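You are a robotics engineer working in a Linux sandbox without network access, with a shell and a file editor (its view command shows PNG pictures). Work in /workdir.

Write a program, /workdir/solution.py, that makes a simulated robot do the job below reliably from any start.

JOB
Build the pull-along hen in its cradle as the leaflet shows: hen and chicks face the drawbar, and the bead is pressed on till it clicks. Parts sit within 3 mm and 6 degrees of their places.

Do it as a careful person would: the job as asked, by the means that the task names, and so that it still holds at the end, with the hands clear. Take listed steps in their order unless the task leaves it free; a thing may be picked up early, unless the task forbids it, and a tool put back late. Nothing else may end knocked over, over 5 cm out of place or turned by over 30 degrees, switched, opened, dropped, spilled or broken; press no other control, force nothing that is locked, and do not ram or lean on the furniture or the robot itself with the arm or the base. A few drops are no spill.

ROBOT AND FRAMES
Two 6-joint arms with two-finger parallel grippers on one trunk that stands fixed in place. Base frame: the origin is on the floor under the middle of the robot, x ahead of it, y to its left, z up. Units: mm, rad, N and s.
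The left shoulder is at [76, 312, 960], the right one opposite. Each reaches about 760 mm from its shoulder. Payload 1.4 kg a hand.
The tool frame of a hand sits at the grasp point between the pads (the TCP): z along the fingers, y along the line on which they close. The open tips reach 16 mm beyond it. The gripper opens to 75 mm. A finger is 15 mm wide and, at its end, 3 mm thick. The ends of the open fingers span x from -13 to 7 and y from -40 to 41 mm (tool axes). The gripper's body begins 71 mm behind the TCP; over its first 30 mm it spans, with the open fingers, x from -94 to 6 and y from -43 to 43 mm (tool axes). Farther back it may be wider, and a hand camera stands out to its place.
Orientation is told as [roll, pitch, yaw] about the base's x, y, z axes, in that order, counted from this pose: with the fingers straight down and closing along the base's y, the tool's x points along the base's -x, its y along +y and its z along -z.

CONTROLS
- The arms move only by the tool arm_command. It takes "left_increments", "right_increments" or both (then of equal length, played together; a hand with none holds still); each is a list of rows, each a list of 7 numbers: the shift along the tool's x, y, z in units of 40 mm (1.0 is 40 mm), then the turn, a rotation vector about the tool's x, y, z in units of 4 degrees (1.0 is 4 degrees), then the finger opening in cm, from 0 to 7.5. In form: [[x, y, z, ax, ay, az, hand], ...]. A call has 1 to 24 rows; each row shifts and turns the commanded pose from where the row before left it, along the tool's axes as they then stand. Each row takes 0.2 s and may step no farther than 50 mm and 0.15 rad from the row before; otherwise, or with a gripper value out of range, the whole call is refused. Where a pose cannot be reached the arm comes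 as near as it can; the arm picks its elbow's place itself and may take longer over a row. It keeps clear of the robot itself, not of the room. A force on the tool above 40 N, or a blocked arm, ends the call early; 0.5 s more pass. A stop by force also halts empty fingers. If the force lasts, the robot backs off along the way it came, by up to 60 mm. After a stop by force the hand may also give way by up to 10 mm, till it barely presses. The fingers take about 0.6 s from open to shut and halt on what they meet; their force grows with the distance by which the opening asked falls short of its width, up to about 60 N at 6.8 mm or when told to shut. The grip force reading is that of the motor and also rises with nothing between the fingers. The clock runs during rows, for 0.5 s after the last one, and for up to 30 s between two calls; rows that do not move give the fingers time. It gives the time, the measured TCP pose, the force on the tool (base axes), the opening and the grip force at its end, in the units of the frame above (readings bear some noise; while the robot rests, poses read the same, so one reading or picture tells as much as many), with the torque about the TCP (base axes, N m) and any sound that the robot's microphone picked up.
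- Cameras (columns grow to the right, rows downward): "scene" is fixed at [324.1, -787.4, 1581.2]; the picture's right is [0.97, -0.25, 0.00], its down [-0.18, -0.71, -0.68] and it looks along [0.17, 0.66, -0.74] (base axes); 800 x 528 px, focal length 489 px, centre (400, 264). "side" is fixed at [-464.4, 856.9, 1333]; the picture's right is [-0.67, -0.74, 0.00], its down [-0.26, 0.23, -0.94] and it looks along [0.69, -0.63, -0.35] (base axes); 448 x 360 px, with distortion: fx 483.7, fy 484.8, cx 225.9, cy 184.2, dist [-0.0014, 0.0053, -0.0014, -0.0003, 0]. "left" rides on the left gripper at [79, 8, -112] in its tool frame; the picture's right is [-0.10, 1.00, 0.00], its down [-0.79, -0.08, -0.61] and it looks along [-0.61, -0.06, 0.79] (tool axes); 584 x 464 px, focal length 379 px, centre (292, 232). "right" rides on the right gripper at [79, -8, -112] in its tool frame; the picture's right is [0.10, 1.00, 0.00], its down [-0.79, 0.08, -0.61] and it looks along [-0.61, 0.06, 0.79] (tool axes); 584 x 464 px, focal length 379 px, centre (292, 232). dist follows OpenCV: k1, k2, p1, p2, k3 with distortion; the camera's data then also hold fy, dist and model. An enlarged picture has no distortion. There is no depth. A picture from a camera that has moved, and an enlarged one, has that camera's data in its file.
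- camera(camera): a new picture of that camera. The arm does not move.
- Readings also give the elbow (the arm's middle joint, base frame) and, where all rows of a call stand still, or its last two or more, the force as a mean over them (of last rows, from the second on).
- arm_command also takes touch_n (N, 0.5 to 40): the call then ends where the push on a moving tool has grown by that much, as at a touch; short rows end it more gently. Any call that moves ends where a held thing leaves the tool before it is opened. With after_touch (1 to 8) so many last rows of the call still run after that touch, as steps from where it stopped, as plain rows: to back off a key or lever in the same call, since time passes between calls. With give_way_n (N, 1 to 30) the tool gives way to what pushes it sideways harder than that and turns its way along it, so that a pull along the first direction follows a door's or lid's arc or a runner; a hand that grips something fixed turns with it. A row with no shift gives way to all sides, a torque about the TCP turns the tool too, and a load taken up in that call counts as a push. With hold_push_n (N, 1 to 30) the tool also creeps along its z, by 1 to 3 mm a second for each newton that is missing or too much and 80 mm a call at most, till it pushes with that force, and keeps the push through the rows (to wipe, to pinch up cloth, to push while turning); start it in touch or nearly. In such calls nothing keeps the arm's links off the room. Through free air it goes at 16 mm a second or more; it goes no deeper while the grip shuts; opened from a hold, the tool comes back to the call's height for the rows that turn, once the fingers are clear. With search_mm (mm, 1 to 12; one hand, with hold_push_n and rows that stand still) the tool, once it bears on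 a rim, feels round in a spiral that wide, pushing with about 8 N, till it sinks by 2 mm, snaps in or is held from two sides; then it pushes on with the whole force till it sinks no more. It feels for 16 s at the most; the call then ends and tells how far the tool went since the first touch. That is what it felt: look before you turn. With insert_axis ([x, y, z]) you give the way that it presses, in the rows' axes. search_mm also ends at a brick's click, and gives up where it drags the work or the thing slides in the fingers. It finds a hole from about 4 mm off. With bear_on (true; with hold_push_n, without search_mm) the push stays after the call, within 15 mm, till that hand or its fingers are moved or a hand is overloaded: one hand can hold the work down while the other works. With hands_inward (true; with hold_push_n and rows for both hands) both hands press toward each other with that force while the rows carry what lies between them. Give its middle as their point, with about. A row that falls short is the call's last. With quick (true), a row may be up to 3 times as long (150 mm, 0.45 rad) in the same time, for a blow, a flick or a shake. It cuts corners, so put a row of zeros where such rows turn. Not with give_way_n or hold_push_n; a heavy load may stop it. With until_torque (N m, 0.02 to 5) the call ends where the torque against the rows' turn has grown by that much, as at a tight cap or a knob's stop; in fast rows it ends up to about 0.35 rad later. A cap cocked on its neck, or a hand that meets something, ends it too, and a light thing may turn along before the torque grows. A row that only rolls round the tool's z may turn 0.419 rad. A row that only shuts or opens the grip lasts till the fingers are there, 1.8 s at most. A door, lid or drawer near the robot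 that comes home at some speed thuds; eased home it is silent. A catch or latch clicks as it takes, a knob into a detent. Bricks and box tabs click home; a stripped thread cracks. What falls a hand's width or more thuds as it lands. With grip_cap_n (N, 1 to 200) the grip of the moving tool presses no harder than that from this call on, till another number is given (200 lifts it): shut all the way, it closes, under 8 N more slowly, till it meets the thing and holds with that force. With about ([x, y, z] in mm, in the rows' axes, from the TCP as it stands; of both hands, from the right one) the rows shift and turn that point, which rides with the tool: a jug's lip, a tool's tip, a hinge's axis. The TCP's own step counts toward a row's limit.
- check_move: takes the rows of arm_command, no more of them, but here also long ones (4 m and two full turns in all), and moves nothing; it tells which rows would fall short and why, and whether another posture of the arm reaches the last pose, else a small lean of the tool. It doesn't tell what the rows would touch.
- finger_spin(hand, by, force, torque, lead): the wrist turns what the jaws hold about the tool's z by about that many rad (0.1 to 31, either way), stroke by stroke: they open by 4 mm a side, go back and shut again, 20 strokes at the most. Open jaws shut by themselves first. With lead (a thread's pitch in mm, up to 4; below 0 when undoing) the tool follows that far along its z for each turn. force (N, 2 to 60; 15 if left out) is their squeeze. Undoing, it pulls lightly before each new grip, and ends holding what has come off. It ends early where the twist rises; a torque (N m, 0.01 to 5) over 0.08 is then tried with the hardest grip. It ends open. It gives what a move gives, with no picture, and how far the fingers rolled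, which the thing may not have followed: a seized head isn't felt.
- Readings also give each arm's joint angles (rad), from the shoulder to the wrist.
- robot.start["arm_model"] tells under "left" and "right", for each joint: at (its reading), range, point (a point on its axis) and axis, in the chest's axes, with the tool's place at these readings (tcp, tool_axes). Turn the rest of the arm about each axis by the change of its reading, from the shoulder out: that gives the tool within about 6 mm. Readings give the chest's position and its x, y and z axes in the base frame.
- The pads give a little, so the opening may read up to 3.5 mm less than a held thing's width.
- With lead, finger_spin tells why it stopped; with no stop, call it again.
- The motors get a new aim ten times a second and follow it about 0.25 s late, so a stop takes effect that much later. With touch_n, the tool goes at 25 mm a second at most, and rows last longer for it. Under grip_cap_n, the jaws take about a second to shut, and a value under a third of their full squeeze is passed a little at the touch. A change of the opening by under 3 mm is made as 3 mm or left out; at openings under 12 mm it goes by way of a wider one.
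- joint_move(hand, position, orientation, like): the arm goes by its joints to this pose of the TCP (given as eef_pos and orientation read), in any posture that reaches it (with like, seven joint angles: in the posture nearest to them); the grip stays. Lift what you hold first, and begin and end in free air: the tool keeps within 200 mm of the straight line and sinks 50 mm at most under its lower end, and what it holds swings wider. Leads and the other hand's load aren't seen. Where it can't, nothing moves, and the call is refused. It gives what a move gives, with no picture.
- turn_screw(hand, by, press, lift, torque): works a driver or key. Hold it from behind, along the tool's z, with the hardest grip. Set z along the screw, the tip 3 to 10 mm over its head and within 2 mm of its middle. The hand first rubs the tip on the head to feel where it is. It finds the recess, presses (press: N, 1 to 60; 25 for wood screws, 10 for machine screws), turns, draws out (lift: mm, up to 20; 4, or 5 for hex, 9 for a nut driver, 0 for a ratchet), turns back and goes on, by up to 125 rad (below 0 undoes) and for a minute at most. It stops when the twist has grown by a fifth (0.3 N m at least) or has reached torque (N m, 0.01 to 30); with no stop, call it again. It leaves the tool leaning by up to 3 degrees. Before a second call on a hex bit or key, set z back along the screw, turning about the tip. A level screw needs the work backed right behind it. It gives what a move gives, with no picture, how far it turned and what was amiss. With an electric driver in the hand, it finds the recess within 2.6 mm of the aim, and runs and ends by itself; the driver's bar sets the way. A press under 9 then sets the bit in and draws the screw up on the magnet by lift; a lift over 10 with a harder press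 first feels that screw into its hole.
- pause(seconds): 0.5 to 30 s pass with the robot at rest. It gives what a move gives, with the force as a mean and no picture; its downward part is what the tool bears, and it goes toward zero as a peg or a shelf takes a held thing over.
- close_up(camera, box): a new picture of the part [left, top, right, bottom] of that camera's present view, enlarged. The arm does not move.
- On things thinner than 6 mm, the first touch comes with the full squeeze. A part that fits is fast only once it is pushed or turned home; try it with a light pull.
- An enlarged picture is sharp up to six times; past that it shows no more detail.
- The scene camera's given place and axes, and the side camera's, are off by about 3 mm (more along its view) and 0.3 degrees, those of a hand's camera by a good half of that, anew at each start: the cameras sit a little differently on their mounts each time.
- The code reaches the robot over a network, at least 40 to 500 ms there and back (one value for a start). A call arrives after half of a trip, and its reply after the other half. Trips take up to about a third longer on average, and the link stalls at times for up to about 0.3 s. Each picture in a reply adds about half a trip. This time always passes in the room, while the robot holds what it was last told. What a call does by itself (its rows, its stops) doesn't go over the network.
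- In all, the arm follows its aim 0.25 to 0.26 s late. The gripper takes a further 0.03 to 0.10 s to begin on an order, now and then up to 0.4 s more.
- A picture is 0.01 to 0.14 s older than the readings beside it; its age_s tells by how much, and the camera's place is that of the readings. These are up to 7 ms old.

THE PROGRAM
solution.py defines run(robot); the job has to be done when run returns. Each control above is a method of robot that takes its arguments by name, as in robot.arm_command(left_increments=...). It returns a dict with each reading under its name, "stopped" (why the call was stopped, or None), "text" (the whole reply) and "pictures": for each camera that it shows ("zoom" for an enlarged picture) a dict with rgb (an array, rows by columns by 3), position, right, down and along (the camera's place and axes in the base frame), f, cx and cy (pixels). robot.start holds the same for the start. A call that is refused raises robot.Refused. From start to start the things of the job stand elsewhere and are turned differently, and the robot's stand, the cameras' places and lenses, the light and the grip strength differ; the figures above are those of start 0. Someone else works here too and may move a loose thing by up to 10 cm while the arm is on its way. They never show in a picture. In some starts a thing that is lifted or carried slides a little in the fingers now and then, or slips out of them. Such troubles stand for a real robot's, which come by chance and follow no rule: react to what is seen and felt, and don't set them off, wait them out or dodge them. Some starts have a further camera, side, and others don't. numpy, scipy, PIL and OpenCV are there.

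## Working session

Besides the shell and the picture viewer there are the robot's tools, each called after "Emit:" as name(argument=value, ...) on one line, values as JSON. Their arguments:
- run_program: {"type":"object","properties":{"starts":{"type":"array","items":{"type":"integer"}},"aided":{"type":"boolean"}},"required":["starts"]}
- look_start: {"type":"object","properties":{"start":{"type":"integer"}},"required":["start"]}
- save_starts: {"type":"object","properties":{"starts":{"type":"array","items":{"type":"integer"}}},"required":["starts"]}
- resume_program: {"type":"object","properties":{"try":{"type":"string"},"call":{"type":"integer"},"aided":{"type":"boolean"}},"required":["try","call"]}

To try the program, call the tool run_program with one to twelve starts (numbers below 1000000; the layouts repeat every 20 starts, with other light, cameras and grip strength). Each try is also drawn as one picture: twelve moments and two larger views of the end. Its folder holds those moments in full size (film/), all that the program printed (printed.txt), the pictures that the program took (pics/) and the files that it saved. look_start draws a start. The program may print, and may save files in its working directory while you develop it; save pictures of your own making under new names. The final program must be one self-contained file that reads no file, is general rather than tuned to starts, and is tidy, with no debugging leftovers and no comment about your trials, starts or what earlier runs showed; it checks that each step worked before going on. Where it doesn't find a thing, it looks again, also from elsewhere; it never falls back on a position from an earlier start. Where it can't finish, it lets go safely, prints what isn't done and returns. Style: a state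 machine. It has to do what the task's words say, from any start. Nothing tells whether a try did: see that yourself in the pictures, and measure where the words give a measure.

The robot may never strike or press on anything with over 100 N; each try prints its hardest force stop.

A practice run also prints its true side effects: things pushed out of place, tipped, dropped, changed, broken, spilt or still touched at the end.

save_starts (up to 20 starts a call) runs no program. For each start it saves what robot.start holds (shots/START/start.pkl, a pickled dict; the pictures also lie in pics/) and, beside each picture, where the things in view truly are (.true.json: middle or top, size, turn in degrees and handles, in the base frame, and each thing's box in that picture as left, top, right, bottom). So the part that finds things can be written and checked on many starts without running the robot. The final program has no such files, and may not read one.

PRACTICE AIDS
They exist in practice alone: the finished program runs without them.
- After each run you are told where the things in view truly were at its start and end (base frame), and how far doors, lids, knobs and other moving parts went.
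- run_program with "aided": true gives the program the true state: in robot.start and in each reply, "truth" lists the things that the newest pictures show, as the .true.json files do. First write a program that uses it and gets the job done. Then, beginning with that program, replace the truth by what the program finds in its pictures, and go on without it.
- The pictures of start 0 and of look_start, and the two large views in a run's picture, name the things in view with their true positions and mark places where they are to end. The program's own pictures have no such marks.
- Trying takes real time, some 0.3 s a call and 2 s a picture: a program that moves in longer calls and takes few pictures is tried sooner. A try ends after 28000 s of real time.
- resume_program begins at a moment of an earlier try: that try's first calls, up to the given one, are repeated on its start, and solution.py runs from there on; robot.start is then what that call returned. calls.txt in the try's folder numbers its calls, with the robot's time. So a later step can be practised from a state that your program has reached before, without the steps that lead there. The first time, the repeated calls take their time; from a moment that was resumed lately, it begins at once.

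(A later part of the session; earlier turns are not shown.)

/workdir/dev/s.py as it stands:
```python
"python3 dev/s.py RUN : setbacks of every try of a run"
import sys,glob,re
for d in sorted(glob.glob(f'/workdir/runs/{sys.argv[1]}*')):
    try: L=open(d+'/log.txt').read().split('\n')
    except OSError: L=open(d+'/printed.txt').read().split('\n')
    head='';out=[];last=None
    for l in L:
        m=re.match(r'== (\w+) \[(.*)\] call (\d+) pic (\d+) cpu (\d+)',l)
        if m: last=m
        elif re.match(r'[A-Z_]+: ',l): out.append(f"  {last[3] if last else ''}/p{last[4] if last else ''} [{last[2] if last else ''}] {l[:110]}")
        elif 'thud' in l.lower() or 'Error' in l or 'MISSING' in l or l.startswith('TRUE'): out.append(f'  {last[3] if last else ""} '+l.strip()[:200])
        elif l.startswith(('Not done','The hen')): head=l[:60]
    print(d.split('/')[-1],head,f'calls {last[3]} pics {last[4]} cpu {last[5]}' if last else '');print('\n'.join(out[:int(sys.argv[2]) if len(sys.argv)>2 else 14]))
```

Emit:
run_program(starts=[21,33,66,101,112,171,172,173,174,175,176,177])

```text
start 21: the program ran to its end; ended at 1734 s after 4685 calls; force stops 0; side effects: none; picture: runs/074_start21/film.png
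truly, at the start (base frame, mm): red wheel middle [579.0, 276.0, 773.0], turned -85.0 degrees; walnut linchpin middle [502.0, 295.0, 763.0], turned -85.0 degrees; red wheel middle [586.0, 182.0, 773.0], turned -85.0 degrees; walnut linchpin middle [506.0, 247.0, 763.0], turned -85.0 degrees; red wheel middle [649.0, 281.0, 773.0], turned -85.0 degrees; walnut linchpin middle [510.0, 199.0, 763.0], turned -85.0 degrees; red wheel middle [656.0, 188.0, 773.0], turned -85.0 degrees; walnut linchpin middle [514.0, 151.0, 763.0], turned -85.0 degrees; walnut drawbar middle [379.0, 311.0, 745.0], turned -60.0 degrees; wooden hen middle [657.0, -399.0, 816.0], turned -88.0 degrees; walnut wing middle [507.0, -401.0, 764.0], turned -88.0 degrees; walnut wing middle [510.0, -477.0, 764.0], turned -88.0 degrees; red comb middle [505.0, -335.0, 768.0], turned -88.0 degrees; teal tail feather middle [579.0, -327.0, 786.0], turned -88.0 degrees; orange tail feather middle [582.0, -400.0, 784.0], turned -88.0 degrees; blue tail feather middle [584.0, -474.0, 776.0], turned -88.0 degrees
truly, at the end (base frame, mm): red wheel middle [579.0, 276.0, 773.0], turned -85.0 degrees; walnut linchpin middle [502.0, 295.0, 763.0], turned -85.0 degrees; red wheel middle [587.0, 182.0, 773.0], turned -85.0 degrees; walnut linchpin middle [506.0, 247.0, 763.0], turned -85.0 degrees; red wheel middle [586.0, -209.0, 780.0], turned -73.0 degrees; walnut linchpin middle [510.0, 199.0, 763.0], turned -85.0 degrees; red wheel middle [656.0, 188.0, 773.0], turned -85.0 degrees; walnut linchpin middle [514.0, 151.0, 763.0], turned -85.0 degrees; walnut drawbar middle [379.0, 311.0, 745.0], turned -60.0 degrees; wooden hen middle [657.0, -399.0, 816.0], turned -88.0 degrees; walnut wing middle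 [507.0, -401.0, 764.0], turned -88.0 degrees; walnut wing middle [510.0, -477.0, 764.0], turned -88.0 degrees; red comb middle [505.0, -335.0, 768.0], turned -88.0 degrees; teal tail feather middle [579.0, -327.0, 786.0], turned -88.0 degrees; orange tail feather middle [582.0, -400.0, 784.0], turned -88.0 degrees; blue tail feather middle [584.0, -474.0, 776.0], turned -88.0 degrees
solution.py:3739: RuntimeWarning: divide by zero encountered in scalar divide
  print('TRUE STUDY',part.kind,'held' if part.holder else '',spot.round(),'pic',DEV['n'],r and f"-> {r.pivot[:3,3].round()} up {r.pose[2,:3]} sure {r.sureness:.2f} rival {max([f.merit/r.merit for f in DEV['finds'] if far(r,f)] or [0]):.2f}"+(f" moved {six(offset(part.pose,r.pose@inv(nearest_likeness(part.kind,inv(part.pose)@r.pose))))}" if part.holder else ''),f'cpu {time.process_time()-t:.0f}')
solution.py:3739: RuntimeWarning: invalid value encountered in scalar divide
  print('TRUE STUDY',part.kind,'held' if part.holder else '',spot.round(),'pic',DEV['n'],r and f"-> {r.pivot[:3,3].round()} up {r.pose[2,:3]} sure {r.sureness:.2f} rival {max([f.merit/r.merit for f in DEV['finds'] if far(r,f)] or [0]):.2f}"+(f" moved {six(offset(part.pose,r.pose@inv(nearest_likeness(part.kind,inv(part.pose)@r.pose))))}" if part.holder else ''),f'cpu {time.process_time()-t:.0f}')

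start 33: the program ran to its end; ended at 1935 s after 3829 calls; force stops 0; side effects: none; picture: runs/074_start33/film.png
truly, at the start (base frame, mm): red wheel middle [600.0, 257.0, 773.0], turned -83.0 degrees; walnut linchpin middle [522.0, 273.0, 763.0], turned -83.0 degrees; red wheel middle [611.0, 164.0, 773.0], turned -83.0 degrees; walnut linchpin middle [528.0, 225.0, 763.0], turned -83.0 degrees; red wheel middle [669.0, 266.0, 773.0], turned -83.0 degrees; walnut linchpin middle [534.0, 177.0, 763.0], turned -83.0 degrees; red wheel middle [681.0, 173.0, 773.0], turned -83.0 degrees; walnut linchpin middle [540.0, 130.0, 763.0], turned -83.0 degrees; walnut drawbar middle [418.0, 251.0, 745.0], turned -98.0 degrees; wooden hen middle [635.0, -426.0, 816.0], turned -78.0 degrees; walnut wing middle [488.0, -454.0, 764.0], turned -78.0 degrees; walnut wing middle [504.0, -529.0, 764.0], turned -78.0 degrees; red comb middle [474.0, -390.0, 768.0], turned -78.0 degrees; teal tail feather middle [546.0, -368.0, 786.0], turned -78.0 degrees; orange tail feather middle [562.0, -440.0, 784.0], turned -78.0 degrees; blue tail feather middle [577.0, -512.0, 776.0], turned -78.0 degrees
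truly, at the end (base frame, mm): red wheel middle [509.0, -208.0, 785.0], turned -90.0 degrees; walnut linchpin middle [612.0, 9.0, 790.0], turned -78.0 degrees; red wheel middle [591.0, -208.0, 785.0], turned -90.0 degrees; walnut linchpin middle [489.0, 8.0, 790.0], turned -78.0 degrees; red wheel middle [591.0, 8.0, 785.0], turned -90.0 degrees; walnut linchpin middle [488.0, -207.0, 791.0], turned -130.0 degrees; red wheel middle [509.0, 9.0, 785.0], turned -90.0 degrees; walnut linchpin middle [611.0, -208.0, 791.0], turned -126.0 degrees; walnut drawbar middle [550.0, 75.0, 802.0], turned -90.0 degrees; wooden hen middle [354.0, -179.0, 764.0], turned -125.0 degrees; walnut wing middle [488.0, -454.0, 764.0], turned -78.0 degrees; walnut wing middle [504.0, -529.0, 764.0], turned -78.0 degrees; red comb middle [474.0, -390.0, 768.0], turned -78.0 degrees; teal tail feather middle [546.0, -368.0, 786.0], turned -78.0 degrees; orange tail feather middle [562.0, -440.0, 784.0], turned -78.0 degrees; blue tail feather middle [577.0, -512.0, 776.0], turned -78.0 degrees

start 66: the program ran to its end; ended at 2857 s after 5275 calls; force stops 0; side effects: none; picture: runs/074_start66/film.png
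truly, at the start (base frame, mm): red wheel middle [561.0, 314.0, 773.0], turned -72.0 degrees; walnut linchpin middle [482.0, 315.0, 763.0], turned -72.0 degrees; red wheel middle [590.0, 225.0, 773.0], turned -72.0 degrees; walnut linchpin middle [497.0, 270.0, 763.0], turned -72.0 degrees; red wheel middle [628.0, 335.0, 773.0], turned -72.0 degrees; walnut linchpin middle [511.0, 224.0, 763.0], turned -72.0 degrees; red wheel middle [656.0, 246.0, 773.0], turned -72.0 degrees; walnut linchpin middle [526.0, 178.0, 763.0], turned -72.0 degrees; walnut drawbar middle [374.0, 319.0, 745.0], turned -94.0 degrees; wooden hen middle [712.0, -474.0, 816.0], turned -89.0 degrees; walnut wing middle [562.0, -474.0, 764.0], turned -89.0 degrees; walnut wing middle [564.0, -550.0, 764.0], turned -89.0 degrees; red comb middle [561.0, -408.0, 768.0], turned -89.0 degrees; teal tail feather middle [636.0, -401.0, 786.0], turned -89.0 degrees; orange tail feather middle [637.0, -474.0, 784.0], turned -89.0 degrees; blue tail feather middle [639.0, -548.0, 776.0], turned -89.0 degrees
truly, at the end (base frame, mm): red wheel middle [510.0, -209.0, 785.0], turned -90.0 degrees; walnut linchpin middle [488.0, 6.0, 790.0], turned -76.0 degrees; red wheel middle [593.0, -208.0, 785.0], turned -90.0 degrees; walnut linchpin middle [611.0, 8.0, 790.0], turned -64.0 degrees; red wheel middle [591.0, 8.0, 785.0], turned -90.0 degrees; walnut linchpin middle [489.0, -209.0, 791.0], turned -132.0 degrees; red wheel middle [508.0, 7.0, 785.0], turned -90.0 degrees; walnut linchpin middle [613.0, -208.0, 791.0], turned -112.0 degrees; walnut drawbar middle [549.0, 73.0, 802.0], turned -91.0 degrees; wooden hen middle [550.0, -28.0, 850.0], turned -90.0 degrees; walnut wing middle [565.0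, -32.0, 843.0], turned -89.0 degrees; walnut wing middle [324.0, -19.0, 755.0], turned 169.0 degrees; red comb middle [549.0, 5.0, 924.0], turned -90.0 degrees; teal tail feather middle [550.0, -46.0, 898.0], turned -90.0 degrees; orange tail feather middle [550.0, -69.0, 896.0], turned -90.0 degrees; blue tail feather middle [550.0, -94.0, 888.0], turned -90.0 degrees

start 101: the program ran to its end; ended at 2472 s after 3350 calls; force stops 0; side effects: none; picture: runs/074_start101/film.png
truly, at the start (base frame, mm): red wheel middle [579.0, 276.0, 773.0], turned -85.0 degrees; walnut linchpin middle [502.0, 295.0, 763.0], turned -85.0 degrees; red wheel middle [586.0, 182.0, 773.0], turned -85.0 degrees; walnut linchpin middle [506.0, 247.0, 763.0], turned -85.0 degrees; red wheel middle [649.0, 281.0, 773.0], turned -85.0 degrees; walnut linchpin middle [510.0, 199.0, 763.0], turned -85.0 degrees; red wheel middle [656.0, 188.0, 773.0], turned -85.0 degrees; walnut linchpin middle [514.0, 151.0, 763.0], turned -85.0 degrees; walnut drawbar middle [379.0, 311.0, 745.0], turned -60.0 degrees; wooden hen middle [657.0, -399.0, 816.0], turned -88.0 degrees; walnut wing middle [507.0, -401.0, 764.0], turned -88.0 degrees; walnut wing middle [510.0, -477.0, 764.0], turned -88.0 degrees; red comb middle [505.0, -335.0, 768.0], turned -88.0 degrees; teal tail feather middle [580.0, -327.0, 786.0], turned -88.0 degrees; orange tail feather middle [582.0, -400.0, 784.0], turned -88.0 degrees; blue tail feather middle [585.0, -474.0, 776.0], turned -88.0 degrees
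truly, at the end (base frame, mm): red wheel middle [508.0, -207.0, 785.0], turned -90.0 degrees; walnut linchpin middle [489.0, 8.0, 791.0], turned -90.0 degrees; red wheel middle [591.0, -208.0, 785.0], turned -90.0 degrees; walnut linchpin middle [613.0, 9.0, 790.0], turned -77.0 degrees; red wheel middle [592.0, 8.0, 785.0], turned -90.0 degrees; walnut linchpin middle [488.0, -207.0, 791.0], turned -136.0 degrees; red wheel middle [510.0, 9.0, 785.0], turned -90.0 degrees; walnut linchpin middle [612.0, -208.0, 791.0], turned -136.0 degrees; walnut drawbar middle [551.0, 75.0, 802.0], turned -89.0 degrees; wooden hen middle [550.0, -27.0, 850.0], turned -90.0 degrees; walnut wing middle [566.0, -31.0, 843.0], turned -90.0 degrees; walnut wing middle [534.0, -31.0, 843.0], turned -90.0 degrees; red comb middle [551.0, 7.0, 924.0], turned -90.0 degrees; teal tail feather middle [550.0, -45.0, 898.0], turned -90.0 degrees; orange tail feather middle [550.0, -68.0, 896.0], turned -90.0 degrees; blue tail feather middle [550.0, -92.0, 888.0], turned -90.0 degrees

start 112: the program ran to its end; ended at 2520 s after 3931 calls; force stops 0; side effects: none; picture: runs/074_start112/film.png
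truly, at the start (base frame, mm): red wheel middle [648.0, 319.0, 773.0], turned -104.0 degrees; walnut linchpin middle [581.0, 361.0, 763.0], turned -104.0 degrees; red wheel middle [626.0, 228.0, 773.0], turned -104.0 degrees; walnut linchpin middle [570.0, 314.0, 763.0], turned -104.0 degrees; red wheel middle [716.0, 302.0, 773.0], turned -104.0 degrees; walnut linchpin middle [558.0, 268.0, 763.0], turned -104.0 degrees; red wheel middle [694.0, 211.0, 773.0], turned -104.0 degrees; walnut linchpin middle [547.0, 221.0, 763.0], turned -104.0 degrees; walnut drawbar middle [469.0, 339.0, 745.0], turned -99.0 degrees; wooden hen middle [614.0, -511.0, 816.0], turned -115.0 degrees; walnut wing middle [479.0, -445.0, 764.0], turned -115.0 degrees; walnut wing middle [447.0, -513.0, 764.0], turned -115.0 degrees; red comb middle [507.0, -385.0, 768.0], turned -115.0 degrees; teal tail feather middle [577.0, -411.0, 786.0], turned -115.0 degrees; orange tail feather middle [546.0, -478.0, 784.0], turned -115.0 degrees; blue tail feather middle [515.0, -544.0, 776.0], turned -115.0 degrees
truly, at the end (base frame, mm): red wheel middle [509.0, -207.0, 785.0], turned -90.0 degrees; walnut linchpin middle [612.0, -208.0, 790.0], turned -155.0 degrees; red wheel middle [591.0, -208.0, 785.0], turned -90.0 degrees; walnut linchpin middle [612.0, 8.0, 791.0], turned -108.0 degrees; red wheel middle [509.0, 9.0, 785.0], turned -90.0 degrees; walnut linchpin middle [488.0, -207.0, 790.0], turned -115.0 degrees; red wheel middle [592.0, 9.0, 785.0], turned -90.0 degrees; walnut linchpin middle [489.0, 8.0, 790.0], turned -102.0 degrees; walnut drawbar middle [469.0, 339.0, 745.0], turned -99.0 degrees; wooden hen middle [614.0, -511.0, 816.0], turned -115.0 degrees; walnut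 wing middle [479.0, -445.0, 764.0], turned -115.0 degrees; walnut wing middle [447.0, -513.0, 764.0], turned -115.0 degrees; red comb middle [507.0, -385.0, 768.0], turned -115.0 degrees; teal tail feather middle [577.0, -411.0, 786.0], turned -115.0 degrees; orange tail feather middle [546.0, -478.0, 784.0], turned -115.0 degrees; blue tail feather middle [515.0, -544.0, 776.0], turned -115.0 degrees

start 171: the program ran to its end; ended at 1674 s after 3075 calls; force stops 0; side effects: none; picture: runs/074_start171/film.png
truly, at the start (base frame, mm): red wheel middle [634.0, 327.0, 773.0], turned -97.0 degrees; walnut linchpin middle [563.0, 361.0, 763.0], turned -97.0 degrees; red wheel middle [623.0, 234.0, 773.0], turned -97.0 degrees; walnut linchpin middle [557.0, 313.0, 763.0], turned -97.0 degrees; red wheel middle [704.0, 318.0, 773.0], turned -97.0 degrees; walnut linchpin middle [551.0, 266.0, 763.0], turned -97.0 degrees; red wheel middle [692.0, 225.0, 773.0], turned -97.0 degrees; walnut linchpin middle [545.0, 218.0, 763.0], turned -97.0 degrees; walnut drawbar middle [474.0, 223.0, 745.0], turned -76.0 degrees; wooden hen middle [612.0, -488.0, 816.0], turned -100.0 degrees; walnut wing middle [465.0, -458.0, 764.0], turned -100.0 degrees; walnut wing middle [451.0, -533.0, 764.0], turned -100.0 degrees; red comb middle [477.0, -393.0, 768.0], turned -100.0 degrees; teal tail feather middle [552.0, -401.0, 786.0], turned -100.0 degrees; orange tail feather middle [539.0, -473.0, 784.0], turned -100.0 degrees; blue tail feather middle [525.0, -546.0, 776.0], turned -100.0 degrees
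truly, at the end (base frame, mm): red wheel middle [507.0, -208.0, 785.0], turned -91.0 degrees; walnut linchpin middle [487.0, -207.0, 791.0], turned -114.0 degrees; red wheel middle [590.0, -209.0, 785.0], turned -91.0 degrees; walnut linchpin middle [613.0, 7.0, 791.0], turned -103.0 degrees; red wheel middle [510.0, 9.0, 785.0], turned -91.0 degrees; walnut linchpin middle [560.0, 276.0, 763.0], turned -99.0 degrees; red wheel middle [592.0, 7.0, 785.0], turned -91.0 degrees; walnut linchpin middle [611.0, -208.0, 790.0], turned -161.0 degrees; walnut drawbar middle [473.0, 223.0, 745.0], turned -79.0 degrees; wooden hen middle [612.0, -488.0, 816.0], turned -100.0 degrees; walnut wing middle [465.0, -458.0, 764.0], turned -100.0 degrees; walnut wing middle [451.0, -533.0, 764.0], turned -100.0 degrees; red comb middle [477.0, -393.0, 768.0], turned -100.0 degrees; teal tail feather middle [552.0, -401.0, 786.0], turned -100.0 degrees; orange tail feather middle [539.0, -473.0, 784.0], turned -100.0 degrees; blue tail feather middle [525.0, -546.0, 776.0], turned -100.0 degrees

start 172: the program ran to its end; ended at 2075 s after 1400 calls; force stops 0; side effects: toy feather2 on the floor; picture: runs/074_start172/film.png
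truly, at the start (base frame, mm): red wheel middle [648.0, 319.0, 773.0], turned -104.0 degrees; walnut linchpin middle [581.0, 361.0, 763.0], turned -104.0 degrees; red wheel middle [626.0, 228.0, 773.0], turned -104.0 degrees; walnut linchpin middle [570.0, 314.0, 763.0], turned -104.0 degrees; red wheel middle [716.0, 302.0, 773.0], turned -104.0 degrees; walnut linchpin middle [558.0, 268.0, 763.0], turned -104.0 degrees; red wheel middle [694.0, 211.0, 773.0], turned -104.0 degrees; walnut linchpin middle [547.0, 221.0, 763.0], turned -104.0 degrees; walnut drawbar middle [469.0, 339.0, 745.0], turned -99.0 degrees; wooden hen middle [614.0, -511.0, 816.0], turned -115.0 degrees; walnut wing middle [479.0, -445.0, 764.0], turned -115.0 degrees; walnut wing middle [447.0, -513.0, 764.0], turned -115.0 degrees; red comb middle [507.0, -385.0, 768.0], turned -115.0 degrees; teal tail feather middle [577.0, -411.0, 786.0], turned -115.0 degrees; orange tail feather middle [546.0, -478.0, 784.0], turned -115.0 degrees; blue tail feather middle [515.0, -544.0, 776.0], turned -115.0 degrees
truly, at the end (base frame, mm): red wheel middle [592.0, 8.0, 785.0], turned -90.0 degrees; walnut linchpin middle [488.0, -207.0, 790.0], turned -125.0 degrees; red wheel middle [508.0, -207.0, 785.0], turned -90.0 degrees; walnut linchpin middle [613.0, 8.0, 790.0], turned -105.0 degrees; red wheel middle [510.0, 9.0, 785.0], turned -90.0 degrees; walnut linchpin middle [612.0, -208.0, 791.0], turned -137.0 degrees; red wheel middle [591.0, -208.0, 785.0], turned -90.0 degrees; walnut linchpin middle [489.0, 8.0, 791.0], turned -102.0 degrees; walnut drawbar middle [551.0, 75.0, 802.0], turned -90.0 degrees; wooden hen middle [551.0, -27.0, 850.0], turned -90.0 degrees; walnut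 wing middle [535.0, -31.0, 843.0], turned -90.0 degrees; walnut wing middle [566.0, -30.0, 843.0], turned -90.0 degrees; red comb middle [551.0, 7.0, 924.0], turned -90.0 degrees; teal tail feather middle [180.0, -313.0, 5.0], turned -158.0 degrees; orange tail feather middle [551.0, -68.0, 896.0], turned -90.0 degrees; blue tail feather middle [551.0, -92.0, 888.0], turned -90.0 degrees

start 173: the program ran to its end; ended at 1908 s after 1213 calls; force stops 0; side effects: none; picture: runs/074_start173/film.png
truly, at the start (base frame, mm): red wheel middle [600.0, 257.0, 773.0], turned -83.0 degrees; walnut linchpin middle [522.0, 273.0, 763.0], turned -83.0 degrees; red wheel middle [611.0, 164.0, 773.0], turned -83.0 degrees; walnut linchpin middle [528.0, 225.0, 763.0], turned -83.0 degrees; red wheel middle [669.0, 266.0, 773.0], turned -83.0 degrees; walnut linchpin middle [534.0, 177.0, 763.0], turned -83.0 degrees; red wheel middle [681.0, 173.0, 773.0], turned -83.0 degrees; walnut linchpin middle [540.0, 130.0, 763.0], turned -83.0 degrees; walnut drawbar middle [418.0, 251.0, 745.0], turned -98.0 degrees; wooden hen middle [635.0, -426.0, 816.0], turned -78.0 degrees; walnut wing middle [488.0, -454.0, 764.0], turned -78.0 degrees; walnut wing middle [504.0, -529.0, 764.0], turned -78.0 degrees; red comb middle [474.0, -390.0, 768.0], turned -78.0 degrees; teal tail feather middle [546.0, -368.0, 786.0], turned -78.0 degrees; orange tail feather middle [562.0, -440.0, 784.0], turned -78.0 degrees; blue tail feather middle [577.0, -512.0, 776.0], turned -78.0 degrees
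truly, at the end (base frame, mm): red wheel middle [509.0, -208.0, 785.0], turned -90.0 degrees; walnut linchpin middle [611.0, 8.0, 790.0], turned -75.0 degrees; red wheel middle [591.0, -208.0, 785.0], turned -90.0 degrees; walnut linchpin middle [487.0, 8.0, 790.0], turned -76.0 degrees; red wheel middle [590.0, 8.0, 785.0], turned -90.0 degrees; walnut linchpin middle [488.0, -208.0, 791.0], turned -134.0 degrees; red wheel middle [508.0, 8.0, 785.0], turned -90.0 degrees; walnut linchpin middle [612.0, -208.0, 790.0], turned -127.0 degrees; walnut drawbar middle [549.0, 75.0, 802.0], turned -90.0 degrees; wooden hen middle [549.0, -27.0, 850.0], turned -89.0 degrees; walnut wing middle [565.0, -31.0, 843.0], turned -89.0 degrees; walnut wing middle [534.0, -31.0, 843.0], turned -89.0 degrees; red comb middle [548.0, 6.0, 924.0], turned -89.0 degrees; teal tail feather middle [549.0, -45.0, 898.0], turned -89.0 degrees; orange tail feather middle [550.0, -68.0, 896.0], turned -89.0 degrees; blue tail feather middle [550.0, -93.0, 888.0], turned -89.0 degrees

start 174: the program ran to its end; ended at 1939 s after 1397 calls; force stops 0; side effects: none; picture: runs/074_start174/film.png
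truly, at the start (base frame, mm): red wheel middle [602.0, 294.0, 773.0], turned -74.0 degrees; walnut linchpin middle [523.0, 297.0, 763.0], turned -74.0 degrees; red wheel middle [627.0, 203.0, 773.0], turned -74.0 degrees; walnut linchpin middle [536.0, 251.0, 763.0], turned -74.0 degrees; red wheel middle [669.0, 313.0, 773.0], turned -74.0 degrees; walnut linchpin middle [549.0, 205.0, 763.0], turned -74.0 degrees; red wheel middle [695.0, 222.0, 773.0], turned -74.0 degrees; walnut linchpin middle [562.0, 159.0, 763.0], turned -74.0 degrees; walnut drawbar middle [369.0, 274.0, 745.0], turned -68.0 degrees; wooden hen middle [628.0, -418.0, 816.0], turned -78.0 degrees; walnut wing middle [481.0, -445.0, 764.0], turned -78.0 degrees; walnut wing middle [496.0, -519.0, 764.0], turned -78.0 degrees; red comb middle [468.0, -380.0, 768.0], turned -78.0 degrees; teal tail feather middle [540.0, -360.0, 786.0], turned -78.0 degrees; orange tail feather middle [555.0, -431.0, 784.0], turned -78.0 degrees; blue tail feather middle [570.0, -504.0, 776.0], turned -78.0 degrees
truly, at the end (base frame, mm): red wheel middle [509.0, -208.0, 785.0], turned -90.0 degrees; walnut linchpin middle [488.0, 8.0, 790.0], turned -78.0 degrees; red wheel middle [592.0, -207.0, 785.0], turned -90.0 degrees; walnut linchpin middle [611.0, 9.0, 791.0], turned -66.0 degrees; red wheel middle [591.0, 9.0, 785.0], turned -90.0 degrees; walnut linchpin middle [488.0, -208.0, 791.0], turned -130.0 degrees; red wheel middle [507.0, 8.0, 785.0], turned -90.0 degrees; walnut linchpin middle [612.0, -207.0, 791.0], turned -113.0 degrees; walnut drawbar middle [548.0, 75.0, 802.0], turned -89.0 degrees; wooden hen middle [549.0, -27.0, 850.0], turned -90.0 degrees; walnut wing middle [565.0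, -31.0, 843.0], turned -90.0 degrees; walnut wing middle [534.0, -31.0, 843.0], turned -90.0 degrees; red comb middle [549.0, 6.0, 924.0], turned -89.0 degrees; teal tail feather middle [549.0, -45.0, 898.0], turned -90.0 degrees; orange tail feather middle [550.0, -69.0, 896.0], turned -90.0 degrees; blue tail feather middle [550.0, -93.0, 888.0], turned -90.0 degrees

start 175: the program ran to its end; ended at 2192 s after 1295 calls; force stops 0; side effects: none; picture: runs/074_start175/film.png
truly, at the start (base frame, mm): red wheel middle [574.0, 273.0, 773.0], turned -102.0 degrees; walnut linchpin middle [505.0, 313.0, 763.0], turned -102.0 degrees; red wheel middle [554.0, 181.0, 773.0], turned -102.0 degrees; walnut linchpin middle [495.0, 266.0, 763.0], turned -102.0 degrees; red wheel middle [642.0, 259.0, 773.0], turned -102.0 degrees; walnut linchpin middle [485.0, 219.0, 763.0], turned -102.0 degrees; red wheel middle [623.0, 167.0, 773.0], turned -102.0 degrees; walnut linchpin middle [475.0, 172.0, 763.0], turned -102.0 degrees; walnut drawbar middle [405.0, 300.0, 745.0], turned -88.0 degrees; wooden hen middle [717.0, -459.0, 816.0], turned -95.0 degrees; walnut wing middle [568.0, -442.0, 764.0], turned -95.0 degrees; walnut wing middle [561.0, -518.0, 764.0], turned -95.0 degrees; red comb middle [574.0, -376.0, 768.0], turned -95.0 degrees; teal tail feather middle [649.0, -377.0, 786.0], turned -95.0 degrees; orange tail feather middle [642.0, -450.0, 784.0], turned -95.0 degrees; blue tail feather middle [635.0, -524.0, 776.0], turned -95.0 degrees
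truly, at the end (base frame, mm): red wheel middle [508.0, -208.0, 785.0], turned -90.0 degrees; walnut linchpin middle [611.0, 8.0, 790.0], turned -101.0 degrees; red wheel middle [590.0, -208.0, 785.0], turned -90.0 degrees; walnut linchpin middle [488.0, 8.0, 791.0], turned -101.0 degrees; red wheel middle [591.0, 8.0, 785.0], turned -90.0 degrees; walnut linchpin middle [487.0, -208.0, 790.0], turned -156.0 degrees; red wheel middle [508.0, 8.0, 785.0], turned -90.0 degrees; walnut linchpin middle [611.0, -208.0, 790.0], turned -154.0 degrees; walnut drawbar middle [549.0, 75.0, 802.0], turned -90.0 degrees; wooden hen middle [550.0, -27.0, 850.0], turned -90.0 degrees; walnut wing middle [565.0, -31.0, 843.0], turned -90.0 degrees; walnut wing middle [534.0, -31.0, 843.0], turned -90.0 degrees; red comb middle [550.0, 6.0, 924.0], turned -90.0 degrees; teal tail feather middle [550.0, -46.0, 898.0], turned -90.0 degrees; orange tail feather middle [550.0, -68.0, 896.0], turned -91.0 degrees; blue tail feather middle [550.0, -93.0, 888.0], turned -90.0 degrees

start 176: the program ran to its end; ended at 1843 s after 1268 calls; force stops 0; side effects: none; picture: runs/074_start176/film.png
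truly, at the start (base frame, mm): red wheel middle [591.0, 338.0, 773.0], turned -95.0 degrees; walnut linchpin middle [518.0, 369.0, 763.0], turned -95.0 degrees; red wheel middle [584.0, 245.0, 773.0], turned -95.0 degrees; walnut linchpin middle [515.0, 321.0, 763.0], turned -95.0 degrees; red wheel middle [661.0, 333.0, 773.0], turned -95.0 degrees; walnut linchpin middle [511.0, 273.0, 763.0], turned -95.0 degrees; red wheel middle [654.0, 239.0, 773.0], turned -95.0 degrees; walnut linchpin middle [507.0, 226.0, 763.0], turned -95.0 degrees; walnut drawbar middle [405.0, 251.0, 745.0], turned -81.0 degrees; wooden hen middle [632.0, -495.0, 816.0], turned -108.0 degrees; walnut wing middle [490.0, -447.0, 764.0], turned -108.0 degrees; walnut wing middle [466.0, -519.0, 764.0], turned -108.0 degrees; red comb middle [510.0, -384.0, 768.0], turned -108.0 degrees; teal tail feather middle [583.0, -401.0, 786.0], turned -108.0 degrees; orange tail feather middle [561.0, -471.0, 784.0], turned -108.0 degrees; blue tail feather middle [538.0, -541.0, 776.0], turned -108.0 degrees
truly, at the end (base frame, mm): red wheel middle [509.0, -208.0, 785.0], turned -90.0 degrees; walnut linchpin middle [489.0, -208.0, 790.0], turned -112.0 degrees; red wheel middle [591.0, 8.0, 785.0], turned -90.0 degrees; walnut linchpin middle [488.0, 8.0, 790.0], turned -89.0 degrees; red wheel middle [509.0, 8.0, 785.0], turned -90.0 degrees; walnut linchpin middle [612.0, 9.0, 790.0], turned -89.0 degrees; red wheel middle [592.0, -208.0, 785.0], turned -90.0 degrees; walnut linchpin middle [612.0, -208.0, 791.0], turned -135.0 degrees; walnut drawbar middle [550.0, 75.0, 802.0], turned -89.0 degrees; wooden hen middle [550.0, -27.0, 850.0], turned -90.0 degrees; walnut wing middle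 [534.0, -31.0, 843.0], turned -90.0 degrees; walnut wing middle [565.0, -31.0, 843.0], turned -90.0 degrees; red comb middle [550.0, 6.0, 924.0], turned -91.0 degrees; teal tail feather middle [550.0, -45.0, 898.0], turned -90.0 degrees; orange tail feather middle [550.0, -69.0, 896.0], turned -90.0 degrees; blue tail feather middle [550.0, -93.0, 888.0], turned -90.0 degrees

start 177: the program ran to its end; ended at 1997 s after 1116 calls; force stops 0; side effects: none; picture: runs/074_start177/film.png
truly, at the start (base frame, mm): red wheel middle [625.0, 321.0, 773.0], turned -101.0 degrees; walnut linchpin middle [556.0, 359.0, 763.0], turned -101.0 degrees; red wheel middle [608.0, 228.0, 773.0], turned -101.0 degrees; walnut linchpin middle [547.0, 312.0, 763.0], turned -101.0 degrees; red wheel middle [694.0, 308.0, 773.0], turned -101.0 degrees; walnut linchpin middle [538.0, 265.0, 763.0], turned -101.0 degrees; red wheel middle [677.0, 216.0, 773.0], turned -101.0 degrees; walnut linchpin middle [530.0, 217.0, 763.0], turned -101.0 degrees; walnut drawbar middle [414.0, 282.0, 745.0], turned -94.0 degrees; wooden hen middle [624.0, -421.0, 816.0], turned -80.0 degrees; walnut wing middle [476.0, -443.0, 764.0], turned -80.0 degrees; walnut wing middle [489.0, -518.0, 764.0], turned -80.0 degrees; red comb middle [464.0, -378.0, 768.0], turned -80.0 degrees; teal tail feather middle [537.0, -360.0, 786.0], turned -80.0 degrees; orange tail feather middle [550.0, -432.0, 784.0], turned -80.0 degrees; blue tail feather middle [563.0, -505.0, 776.0], turned -80.0 degrees
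truly, at the end (base frame, mm): red wheel middle [591.0, 8.0, 785.0], turned -90.0 degrees; walnut linchpin middle [612.0, 8.0, 790.0], turned -103.0 degrees; red wheel middle [509.0, -208.0, 785.0], turned -90.0 degrees; walnut linchpin middle [612.0, -208.0, 790.0], turned -137.0 degrees; red wheel middle [508.0, 8.0, 785.0], turned -90.0 degrees; walnut linchpin middle [488.0, 8.0, 790.0], turned -89.0 degrees; red wheel middle [591.0, -207.0, 785.0], turned -90.0 degrees; walnut linchpin middle [487.0, -208.0, 790.0], turned -152.0 degrees; walnut drawbar middle [550.0, 75.0, 802.0], turned -90.0 degrees; wooden hen middle [550.0, -27.0, 850.0], turned -90.0 degrees; walnut wing middle [565.0, -31.0, 843.0], turned -90.0 degrees; walnut wing middle [533.0, -31.0, 843.0], turned -91.0 degrees; red comb middle [549.0, 6.0, 924.0], turned -90.0 degrees; teal tail feather middle [549.0, -45.0, 898.0], turned -91.0 degrees; orange tail feather middle [549.0, -69.0, 896.0], turned -90.0 degrees; blue tail feather middle [549.0, -93.0, 888.0], turned -90.0 degrees
```

```bash
cd /workdir; python3 dev/s.py 074 30 | grep -v "TRUE STUDY\| found \[" | cut -c1-170
```

```text
074_start101 The hen is built. calls 3348 pics 416 cpu 260
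  687/p87 [front left wheel] CHECK: the front left wheel does not sit well
074_start112 Not done: drawbar, bead, hen, right wing, left wing, blue fe calls 3929 pics 237 cpu 220
  2178/p132 [rear right linchpin] GRASP: the pin has jammed in its place
  3619/p221 [drawbar] GRASP: the left hand has met something
  3658/p223 [drawbar] GRASP: the left hand has met something
  3696/p225 [drawbar] GRASP: the left hand has met something
  3752/p228 [drawbar] GRASP: the left hand has met something
  3791/p230 [drawbar] GRASP: the left hand has met something
  3832/p232 [drawbar] GRASP: the left hand has met something
  3869/p234 [drawbar] GRASP: the left hand has met something
  3908/p236 [drawbar] GRASP: the left hand has met something
074_start171 Not done: front left linchpin, drawbar, bead, hen, right win calls 3073 pics 250 cpu 422
  129/p15 [rear right wheel] GRASP: the wheel has jammed in its place
  888/p76 [rear left wheel] ENTER: the wheel does not go in
  1866/p161 [front left wheel] CHECK: the front left wheel does not sit well
  2877/p233 [front left linchpin] REACH: the pin is not where it was
  2981/p243 [front left linchpin] GRASP: the left hand has met something
  3000/p244 [front left linchpin] SLIDE: the pin lies out of reach
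  3007/p245 [front left linchpin] GRASP: the pin is not held as planned
  3021/p246 [front left linchpin] SLIDE: the pin lies out of reach
  3031/p247 [front left linchpin] GRASP: the pin is not held as planned
  3044/p248 [front left linchpin] SLIDE: the pin lies out of reach
  3053/p249 [front left linchpin] GRASP: the left hand does not get to its place
074_start172 Not done: teal feather calls 1397 pics 505 cpu 259
  265/p107 [front right wheel] ENTER: the wheel does not go in
  1106/p375 [teal feather] GRASP: the teal is not where it was
  1162 SAID heard: thud
  1333/p470 [teal feather] CHECK: the teal is not where it was
  1340/p475 [teal feather] SEARCH: the teal is nowhere to be seen
  1369/p490 [teal feather] SEARCH: the teal is nowhere to be seen
074_start173 The hen is built. calls 1211 pics 418 cpu 225
  853/p271 [blue feather] ENTER: the blue does not go in
074_start174 The hen is built. calls 1395 pics 504 cpu 271
  242/p91 [front left wheel] CHECK: the front left wheel does not sit well
  816/p258 [left wing] CHECK: the wing is not where it was
  903/p298 [left wing] CHECK: the left wing does not sit well
074_start175 The hen is built. calls 1293 pics 464 cpu 277
  23/p14 [rear right wheel] GRASP: the left arm was stopped: stopped in row 5 (left hand): the held thing left the tool; the commanded pos
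  31/p15 [rear right wheel] RECOVER: the left arm was stopped: stopped in row 1 (left hand): the held thing left the tool; the commanded p
  584/p185 [drawbar] REACH: the bar is not where it was
074_start176 The hen is built. calls 1266 pics 423 cpu 267
  144/p55 [rear left wheel] CHECK: the rear left wheel does not sit well
  817/p252 [right wing] CHECK: the right wing does not sit well
074_start177 The hen is built. calls 1114 pics 376 cpu 205

074_start21 Not done: rear right wheel, rear left wheel, front right whe calls 4683 pics 363 cpu 449
  3758/p304 [rear right wheel] REACH: the tray1 is not where it was
  4284/p339 [rear right wheel] GRASP: the wheel has jammed in its place
  4624/p359 [rear right wheel] CHECK: the rear right wheel does not sit well
  4683/p363 [rear right wheel] CHOOSE: there is no way to bring the rear right wheel
  4683/p363 [rear right wheel] CHOOSE: there is no way to bring the rear right wheel
  4683/p363 [rear right wheel] CHOOSE: there is no way to bring the rear right wheel
  4683/p363 [rear right wheel] CHOOSE: there is no way to bring the rear right wheel
  4683/p363 [rear right wheel] CHOOSE: there is no way to bring the rear right wheel
074_start33 Not done: hen, right wing, left wing, blue feather, orange f calls 3826 pics 329 cpu 449
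  663/p56 [rear left wheel] CHECK: the rear left wheel does not sit well
  2168/p169 [bead] GRASP: the bead is not where it was
  2405/p188 [hen] LINE_UP: the hen is not where it was
  2477/p195 [hen] APPROACH: the hen is not where it was
  2521/p200 [hen] APPROACH: the hen is not where it was
  2550/p202 [hen] SEARCH: the hen is nowhere to be seen
  3179/p265 [hen] SEARCH: the hen is nowhere to be seen
074_start66 Not done: left wing calls 5272 pics 649 cpu 600
  925/p136 [rear left wheel] CHECK: the rear left wheel does not sit well
  1450/p192 [rear right linchpin] CHECK: the rear right linchpin does not sit well
  2640/p320 [right wing] LINE_UP: the left hand does not get to its place
  4383/p523 [third chick] GRASP: the right hand has met something
  4822/p580 [left wing] CHECK: the wing is not where it was
  5272/p649 [left wing] SLIDE: the wing lies out of reach
  5272/p649 [left wing] SLIDE: the wing lies out of reach
  5272/p649 [left wing] SLIDE: the wing lies out of reach
  5272/p649 [left wing] SLIDE: the wing lies out of reach
  5272/p649 [left wing] SLIDE: the wing lies out of reach
  5272/p649 [left wing] SLIDE: the wing lies out of reach
  5272/p649 [left wing] SLIDE: the wing lies out of reach
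```

```bash
cd /workdir && dev/v 074_start172 1075 1345 "teal" | cut -c1-150 | awk 'NR<75' ; echo ...; dev/v 074_start172 1300 1345 "teal" | cut -c1-150 | head -30
```

```text
= route 1082 p364
 -> orange feather right cost 9.6 put orange feather [0 0 0 -2.5 0 0]
= approach 1082 p364
 watch [-14.0 -8.1 41.5 -1.6 -0.5 0] hold [-0.7 -0.1 0.9 0.3 -0.4 -0.1] ch [0.3 0.6 0]
= line_up 1087 p366
 watch [0.1 -1.5 19.4 -2.5 0 -0.3] hold [-0.8 -0.1 0.9 0.4 -0.5 -0.2] ch [0.5 0.7 0]
= enter 1090 p368
 advance F 0 -> [-0.2 0.3 8.6 -2.4 0 -0.1] read [7.4 2.2 1.3]
 watch [0 0 8.9 -2.1 0 -0.1] hold [-0.6 0 1.0 0.6 -0.6 -0.3] ch [0.6 0.3 0]
= push 1095 p370
 advance F 1.5 -> [-0.3 -0.2 0 -2.8 0.1 0] read [6.7 2.9 1.8]
 watch [0 0.1 0 -2.7 0.4 -0.1] hold [-0.6 0.1 1.0 0.7 -0.7 -0.3] ch [0.5 0 0]
= release 1098 p372
= check 1100 p372
 judge orange feather left right GOOD [-0.3 -0.1 -0.5 0 0.1 0]
= choose 1102 p374
 -> teal feather right cost 8.9 grip w 9.9 dir [0.3 0.7 -0.5]
= reach 1102 p374
 #375 right teal exp 50 cnt 38 sup 0.79 sure 0.79 det 0.38 d [0.3 0 -0.1 0.2 0.1 -0.3] sd [0.3 0.7 0.5] 
= grasp 1106 p375
 #376 right teal exp 53 cnt 25 sup 0.62 sure 0.32 det 0.26 d [0 0 0 -0.1 0 0] sd [0.3 0.7 0.4] 
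 #376 right teal exp 53 cnt 39 sup 0.60 sure 0.32 det 0.38 d [0.1 0.5 0.2 -0.9 0 0] sd [0.6 2.2 0.7] 
GRASP: the teal is not where it was
= recover 1108 p376
= search 1108 p376
 #377 right teal exp 19 cnt 18 sup 1.00 sure 0.80 det 0.75 d [0 0 0 0.2 0.4 0] sd [0.5 0.5 0.7] 
= choose 1111 p377
 -> teal feather right cost 13.4 grip w 9.9 dir [0.3 0.7 -0.5]
= reach 1111 p377
 #378 right teal exp 34 cnt 19 sup 0.56 sure 0.50 det 0.24 d [0 0 0 0.1 -0.1 0] sd [0.4 0.6 0.4] 
 #378 right teal exp 34 cnt 24 sup 0.71 sure 0.60 det 0.32 d [0.2 0.9 0.1 1.6 -0.4 -0.1] sd [0.8 2.3 1.8] 
= grasp 1115 p378
 #379 right teal exp 48 cnt 19 sup 0.51 sure 0.28 det 0.20 d [0.2 0.1 0.1 0 0 0.1] sd [0.3 0.6 0.4] 
 #379 right teal exp 48 cnt 23 sup 0.61 sure 0.29 det 0.28 d [0.3 1.5 -0.4 -1.6 -0.2 -0.7] sd [0.7 2.2 0.6] 
 #380 right teal exp 52 cnt 35 sup 0.76 sure 0.74 det 0.30 d [0 -0.3 -0.3 -0.4 0 -0.1] sd [0.4 1.7 0.7] 
 in hand [-0.2 0 -0.1 0 -0.5 -0.1] gap 9.4 width 9.9
= route 1125 p380
 -> teal feather right cost 4.1 put teal feather [0 0 0 0 0 0]
= approach 1125 p380
 #381 right teal exp 38 cnt 22 sup 0.63 sure 0.57 det 0.28 d [0 0 0 0 -0.1 0] sd [0.3 1.4 0.6] 
 #381 right teal exp 38 cnt 21 sup 0.66 sure 0.61 det 0.33 d [0 2.8 -0.2 3.3 0 0.2] sd [0.4 2.3 0.4] 
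 #382 left teal exp 92 cnt 86 sup 0.93 sure 0.93 det 0.59 d [-0.1 0.5 -0.2 0.3 0 0.1] sd [0.6 0.1 0.1] 
 #383 scene teal exp 29 cnt 26 sup 0.87 sure 0.90 det 0.72 d [-0.6 0.2 0.1 0 0.2 0] sd [0.2 0.5 0.5] 
 #384 side teal exp 46 cnt 46 sup 1.00 sure 1.00 det 0.67 d [0.1 0 0.1 0 0 0] sd [0.1 0.5 0.3] 
 watch [1.8 0.8 39.6 1.0 -1.6 0.2] hold [-0.2 0.4 -0.1 0.4 0.1 0.1] ch [0.4 0 0]
= line_up 1132 p384
 #385 right teal exp 33 cnt 34 sup 0.94 sure 0.94 det 0.38 d [0.1 0 0 0 -0.1 0] sd [0.2 0.7 0.3] 
 #386 left teal exp 93 cnt 78 sup 0.85 sure 0.88 det 0.60 d [0.1 -0.6 0.6 0 0 0.1] sd [0.4 0 0.1] 
 watch [1.1 -0.6 23.2 0 -0.7 0.1] hold [0 -0.1 0.1 0.3 0 0.3] ch [0.4 0 0]
= enter 1135 p386
 advance F 0 -> [0.1 0.1 10.5 0.1 -0.2 0] read [9.4 1.2 0.1]
 #387 right teal exp 20 cnt 10 sup 0.40 sure 0.40 det 0.45 d [0.2 0 0 0 -0.2 0] sd [0.1 0.8 0.5] 
 #388 left teal exp 83 cnt 76 sup 0.90 sure 0.90 det 0.62 d [0 0.4 0.5 0.1 0 0] sd [0.5 0.1 0.3] 
 #387 right teal exp 20 cnt 11 sup 0.55 sure 0.55 det 0.48 d [0.2 -0.1 -0.6 0 -0.3 0.7] sd [0.3 7.4 0.5] 
 #388 left teal exp 83 cnt 76 sup 0.88 sure 0.88 det 0.62 d [-0.1 0.5 1.8 0.3 0.1 0.3] sd [1.7 0.2 0.3] 
 #388 left teal exp 83 cnt 76 sup 0.88 sure 0.88 det 0.62 d [-0.1 0.5 1.8 0.3 0.1 0.3] sd [1.7 0.2 0.3] 
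 watch [0 0 11.7 0.3 -0.1 0.1] hold [-0.1 0.3 2.0 0.6 0.1 0.6] ch [1.0 0 0]
= push 1143 p388
 advance F 1.5 -> [3.6 2.9 14.4 1.2 -0.8 0.1] read [-5.5 -2.8 5.6]
 advance F 3 -> [3.2 1.5 15.1 0.8 -0.8 0] read [4.1 -1.1 8.]
 advance F 5 -> [3.0 1.6 15.0 0.9 -0.9 0] read [3.1 -1.1 10.7]
 advance F 8 -> [3.0 1.5 15.6 0.4 -0.8 0.1] read [-2.3 -1. 10.4]
 advance F 12 -> [5.1 1.5 15.3 0.3 -1.0 0.2] read [-1.4 -1.2 15.]
 advance F 17 -> [5.4 1.9 15.7 0.4 -1.4 0.1] read [-5. -1. 19.4]
 advance F 22 -> [4.8 1.3 14.7 0.3 -1.4 0] read [1. 0.3 24.6]
 advance F 27 -> [4.9 -0.4 10.4 -0.2 -1.3 0] read [-0.3 1.1 26.8]
 advance F 27 -> [5.6 -0.6 9.3 -0.3 -1.3 -0.1] read [-1.8 -0.9 29.8]
 advance F 32 -> [5.8 -0.8 7.5 -0.5 -1.4 0] read [-3.2 0.1 33.4]
 advance F 32 -> [5.7 -0.2 4.7 -0.4 -1.5 0] read [0.2 1.2 33.2]
 advance F 32 -> [5.6 -0.2 2.8 -0.4 -1.5 0] read [0 0 32.1]
 advance F 32 -> [5.9 -0.4 0.9 -0.5 -1.4 0] read [-5.9 -0.8 32.2]
 advance F 32 -> [6.1 -0.4 0.7 -0.5 -1.5 0] read [-4.5 -0.6 31.7]
= release 1157 p388
= check 1160 p388
...
= check 1300 p440
 judge third chick left right GOOD [-0.2 -0.2 -0.6 0.7 -0.1 0]
= choose 1302 p442
= inspect 1302 p442
 judge rear right wheel right None [-0.1 0 -0.6 1.3 -0.3 0]
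 judge rear right wheel left None [-0.1 0 -0.6 1.3 -0.3 0]
 judge rear right wheel side GOOD [-0.3 0 -0.7 1.5 0 0]
 judge rear left wheel right GOOD [-1.1 -0.2 -0.6 -2.0 -0.1 0.1]
 judge front right wheel left GOOD [0.1 0.2 -0.8 -2.0 -0.2 0.1]
 judge front left wheel left GOOD [0 0 -0.7 -2.0 0.3 0]
 judge rear right linchpin right None [0 0.1 0 0.5 1.2 0.3]
 judge rear right linchpin left None [0 0.1 0 0.5 1.2 0.3]
 judge rear right linchpin side GOOD [0 0.1 -0.1 0.4 0.7 0.7]
 judge rear left linchpin right GOOD [-0.1 0.1 -0.2 0 -0.1 0.3]
 judge front right linchpin left None [0.1 0.1 -0.1 0.3 0.2 0]
 judge front right linchpin right None [0.1 0.1 -0.1 0.3 0.2 0]
 judge front right linchpin side GOOD [0.3 0 -0.3 0.5 0.2 0.1]
 judge front left linchpin left GOOD [0.2 -0.4 0.6 0.1 -0.2 0.5]
 judge drawbar left GOOD [-0.3 0 0.1 0.1 0.2 1.1]
 judge bead left GOOD [-0.2 0.1 0.2 0.4 0.1 0.1]
 judge hen left GOOD [-0.1 0.2 0 0 0 0.5]
 judge right wing left None [-0.1 -0.2 -0.5 -0.8 0 0]
 judge right wing right None [-0.1 -0.2 -0.5 -0.8 0 0]
 judge right wing side GOOD [0 -0.2 -0.6 -1.3 0 0]
 judge left wing left GOOD [-1.2 0 -0.6 0.2 0 -0.2]
 judge blue feather left GOOD [-0.2 0.4 -0.3 3.3 0.2 -0.3]
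 judge orange feather left GOOD [-0.2 -0.3 -0.5 0 0.1 0.6]
 #465 left teal exp 97 cnt 22 sup 0.30 sure 0.00 det 0.12 d [0 0.7 -0.5 -3.7 -0.2 1.1] sd [0.5 0.2 0.6] 
 #465 left teal exp 97 cnt 4 sup 0.06 sure 0.01 det 0.02 d [0.2 1.2 0.2 -4.6 0.5 -2.1] sd [3.3 0.4 1.2] 
 judge teal feather left GONE [0.7 0 0.6 0.1 -1.1 -2.8]
```

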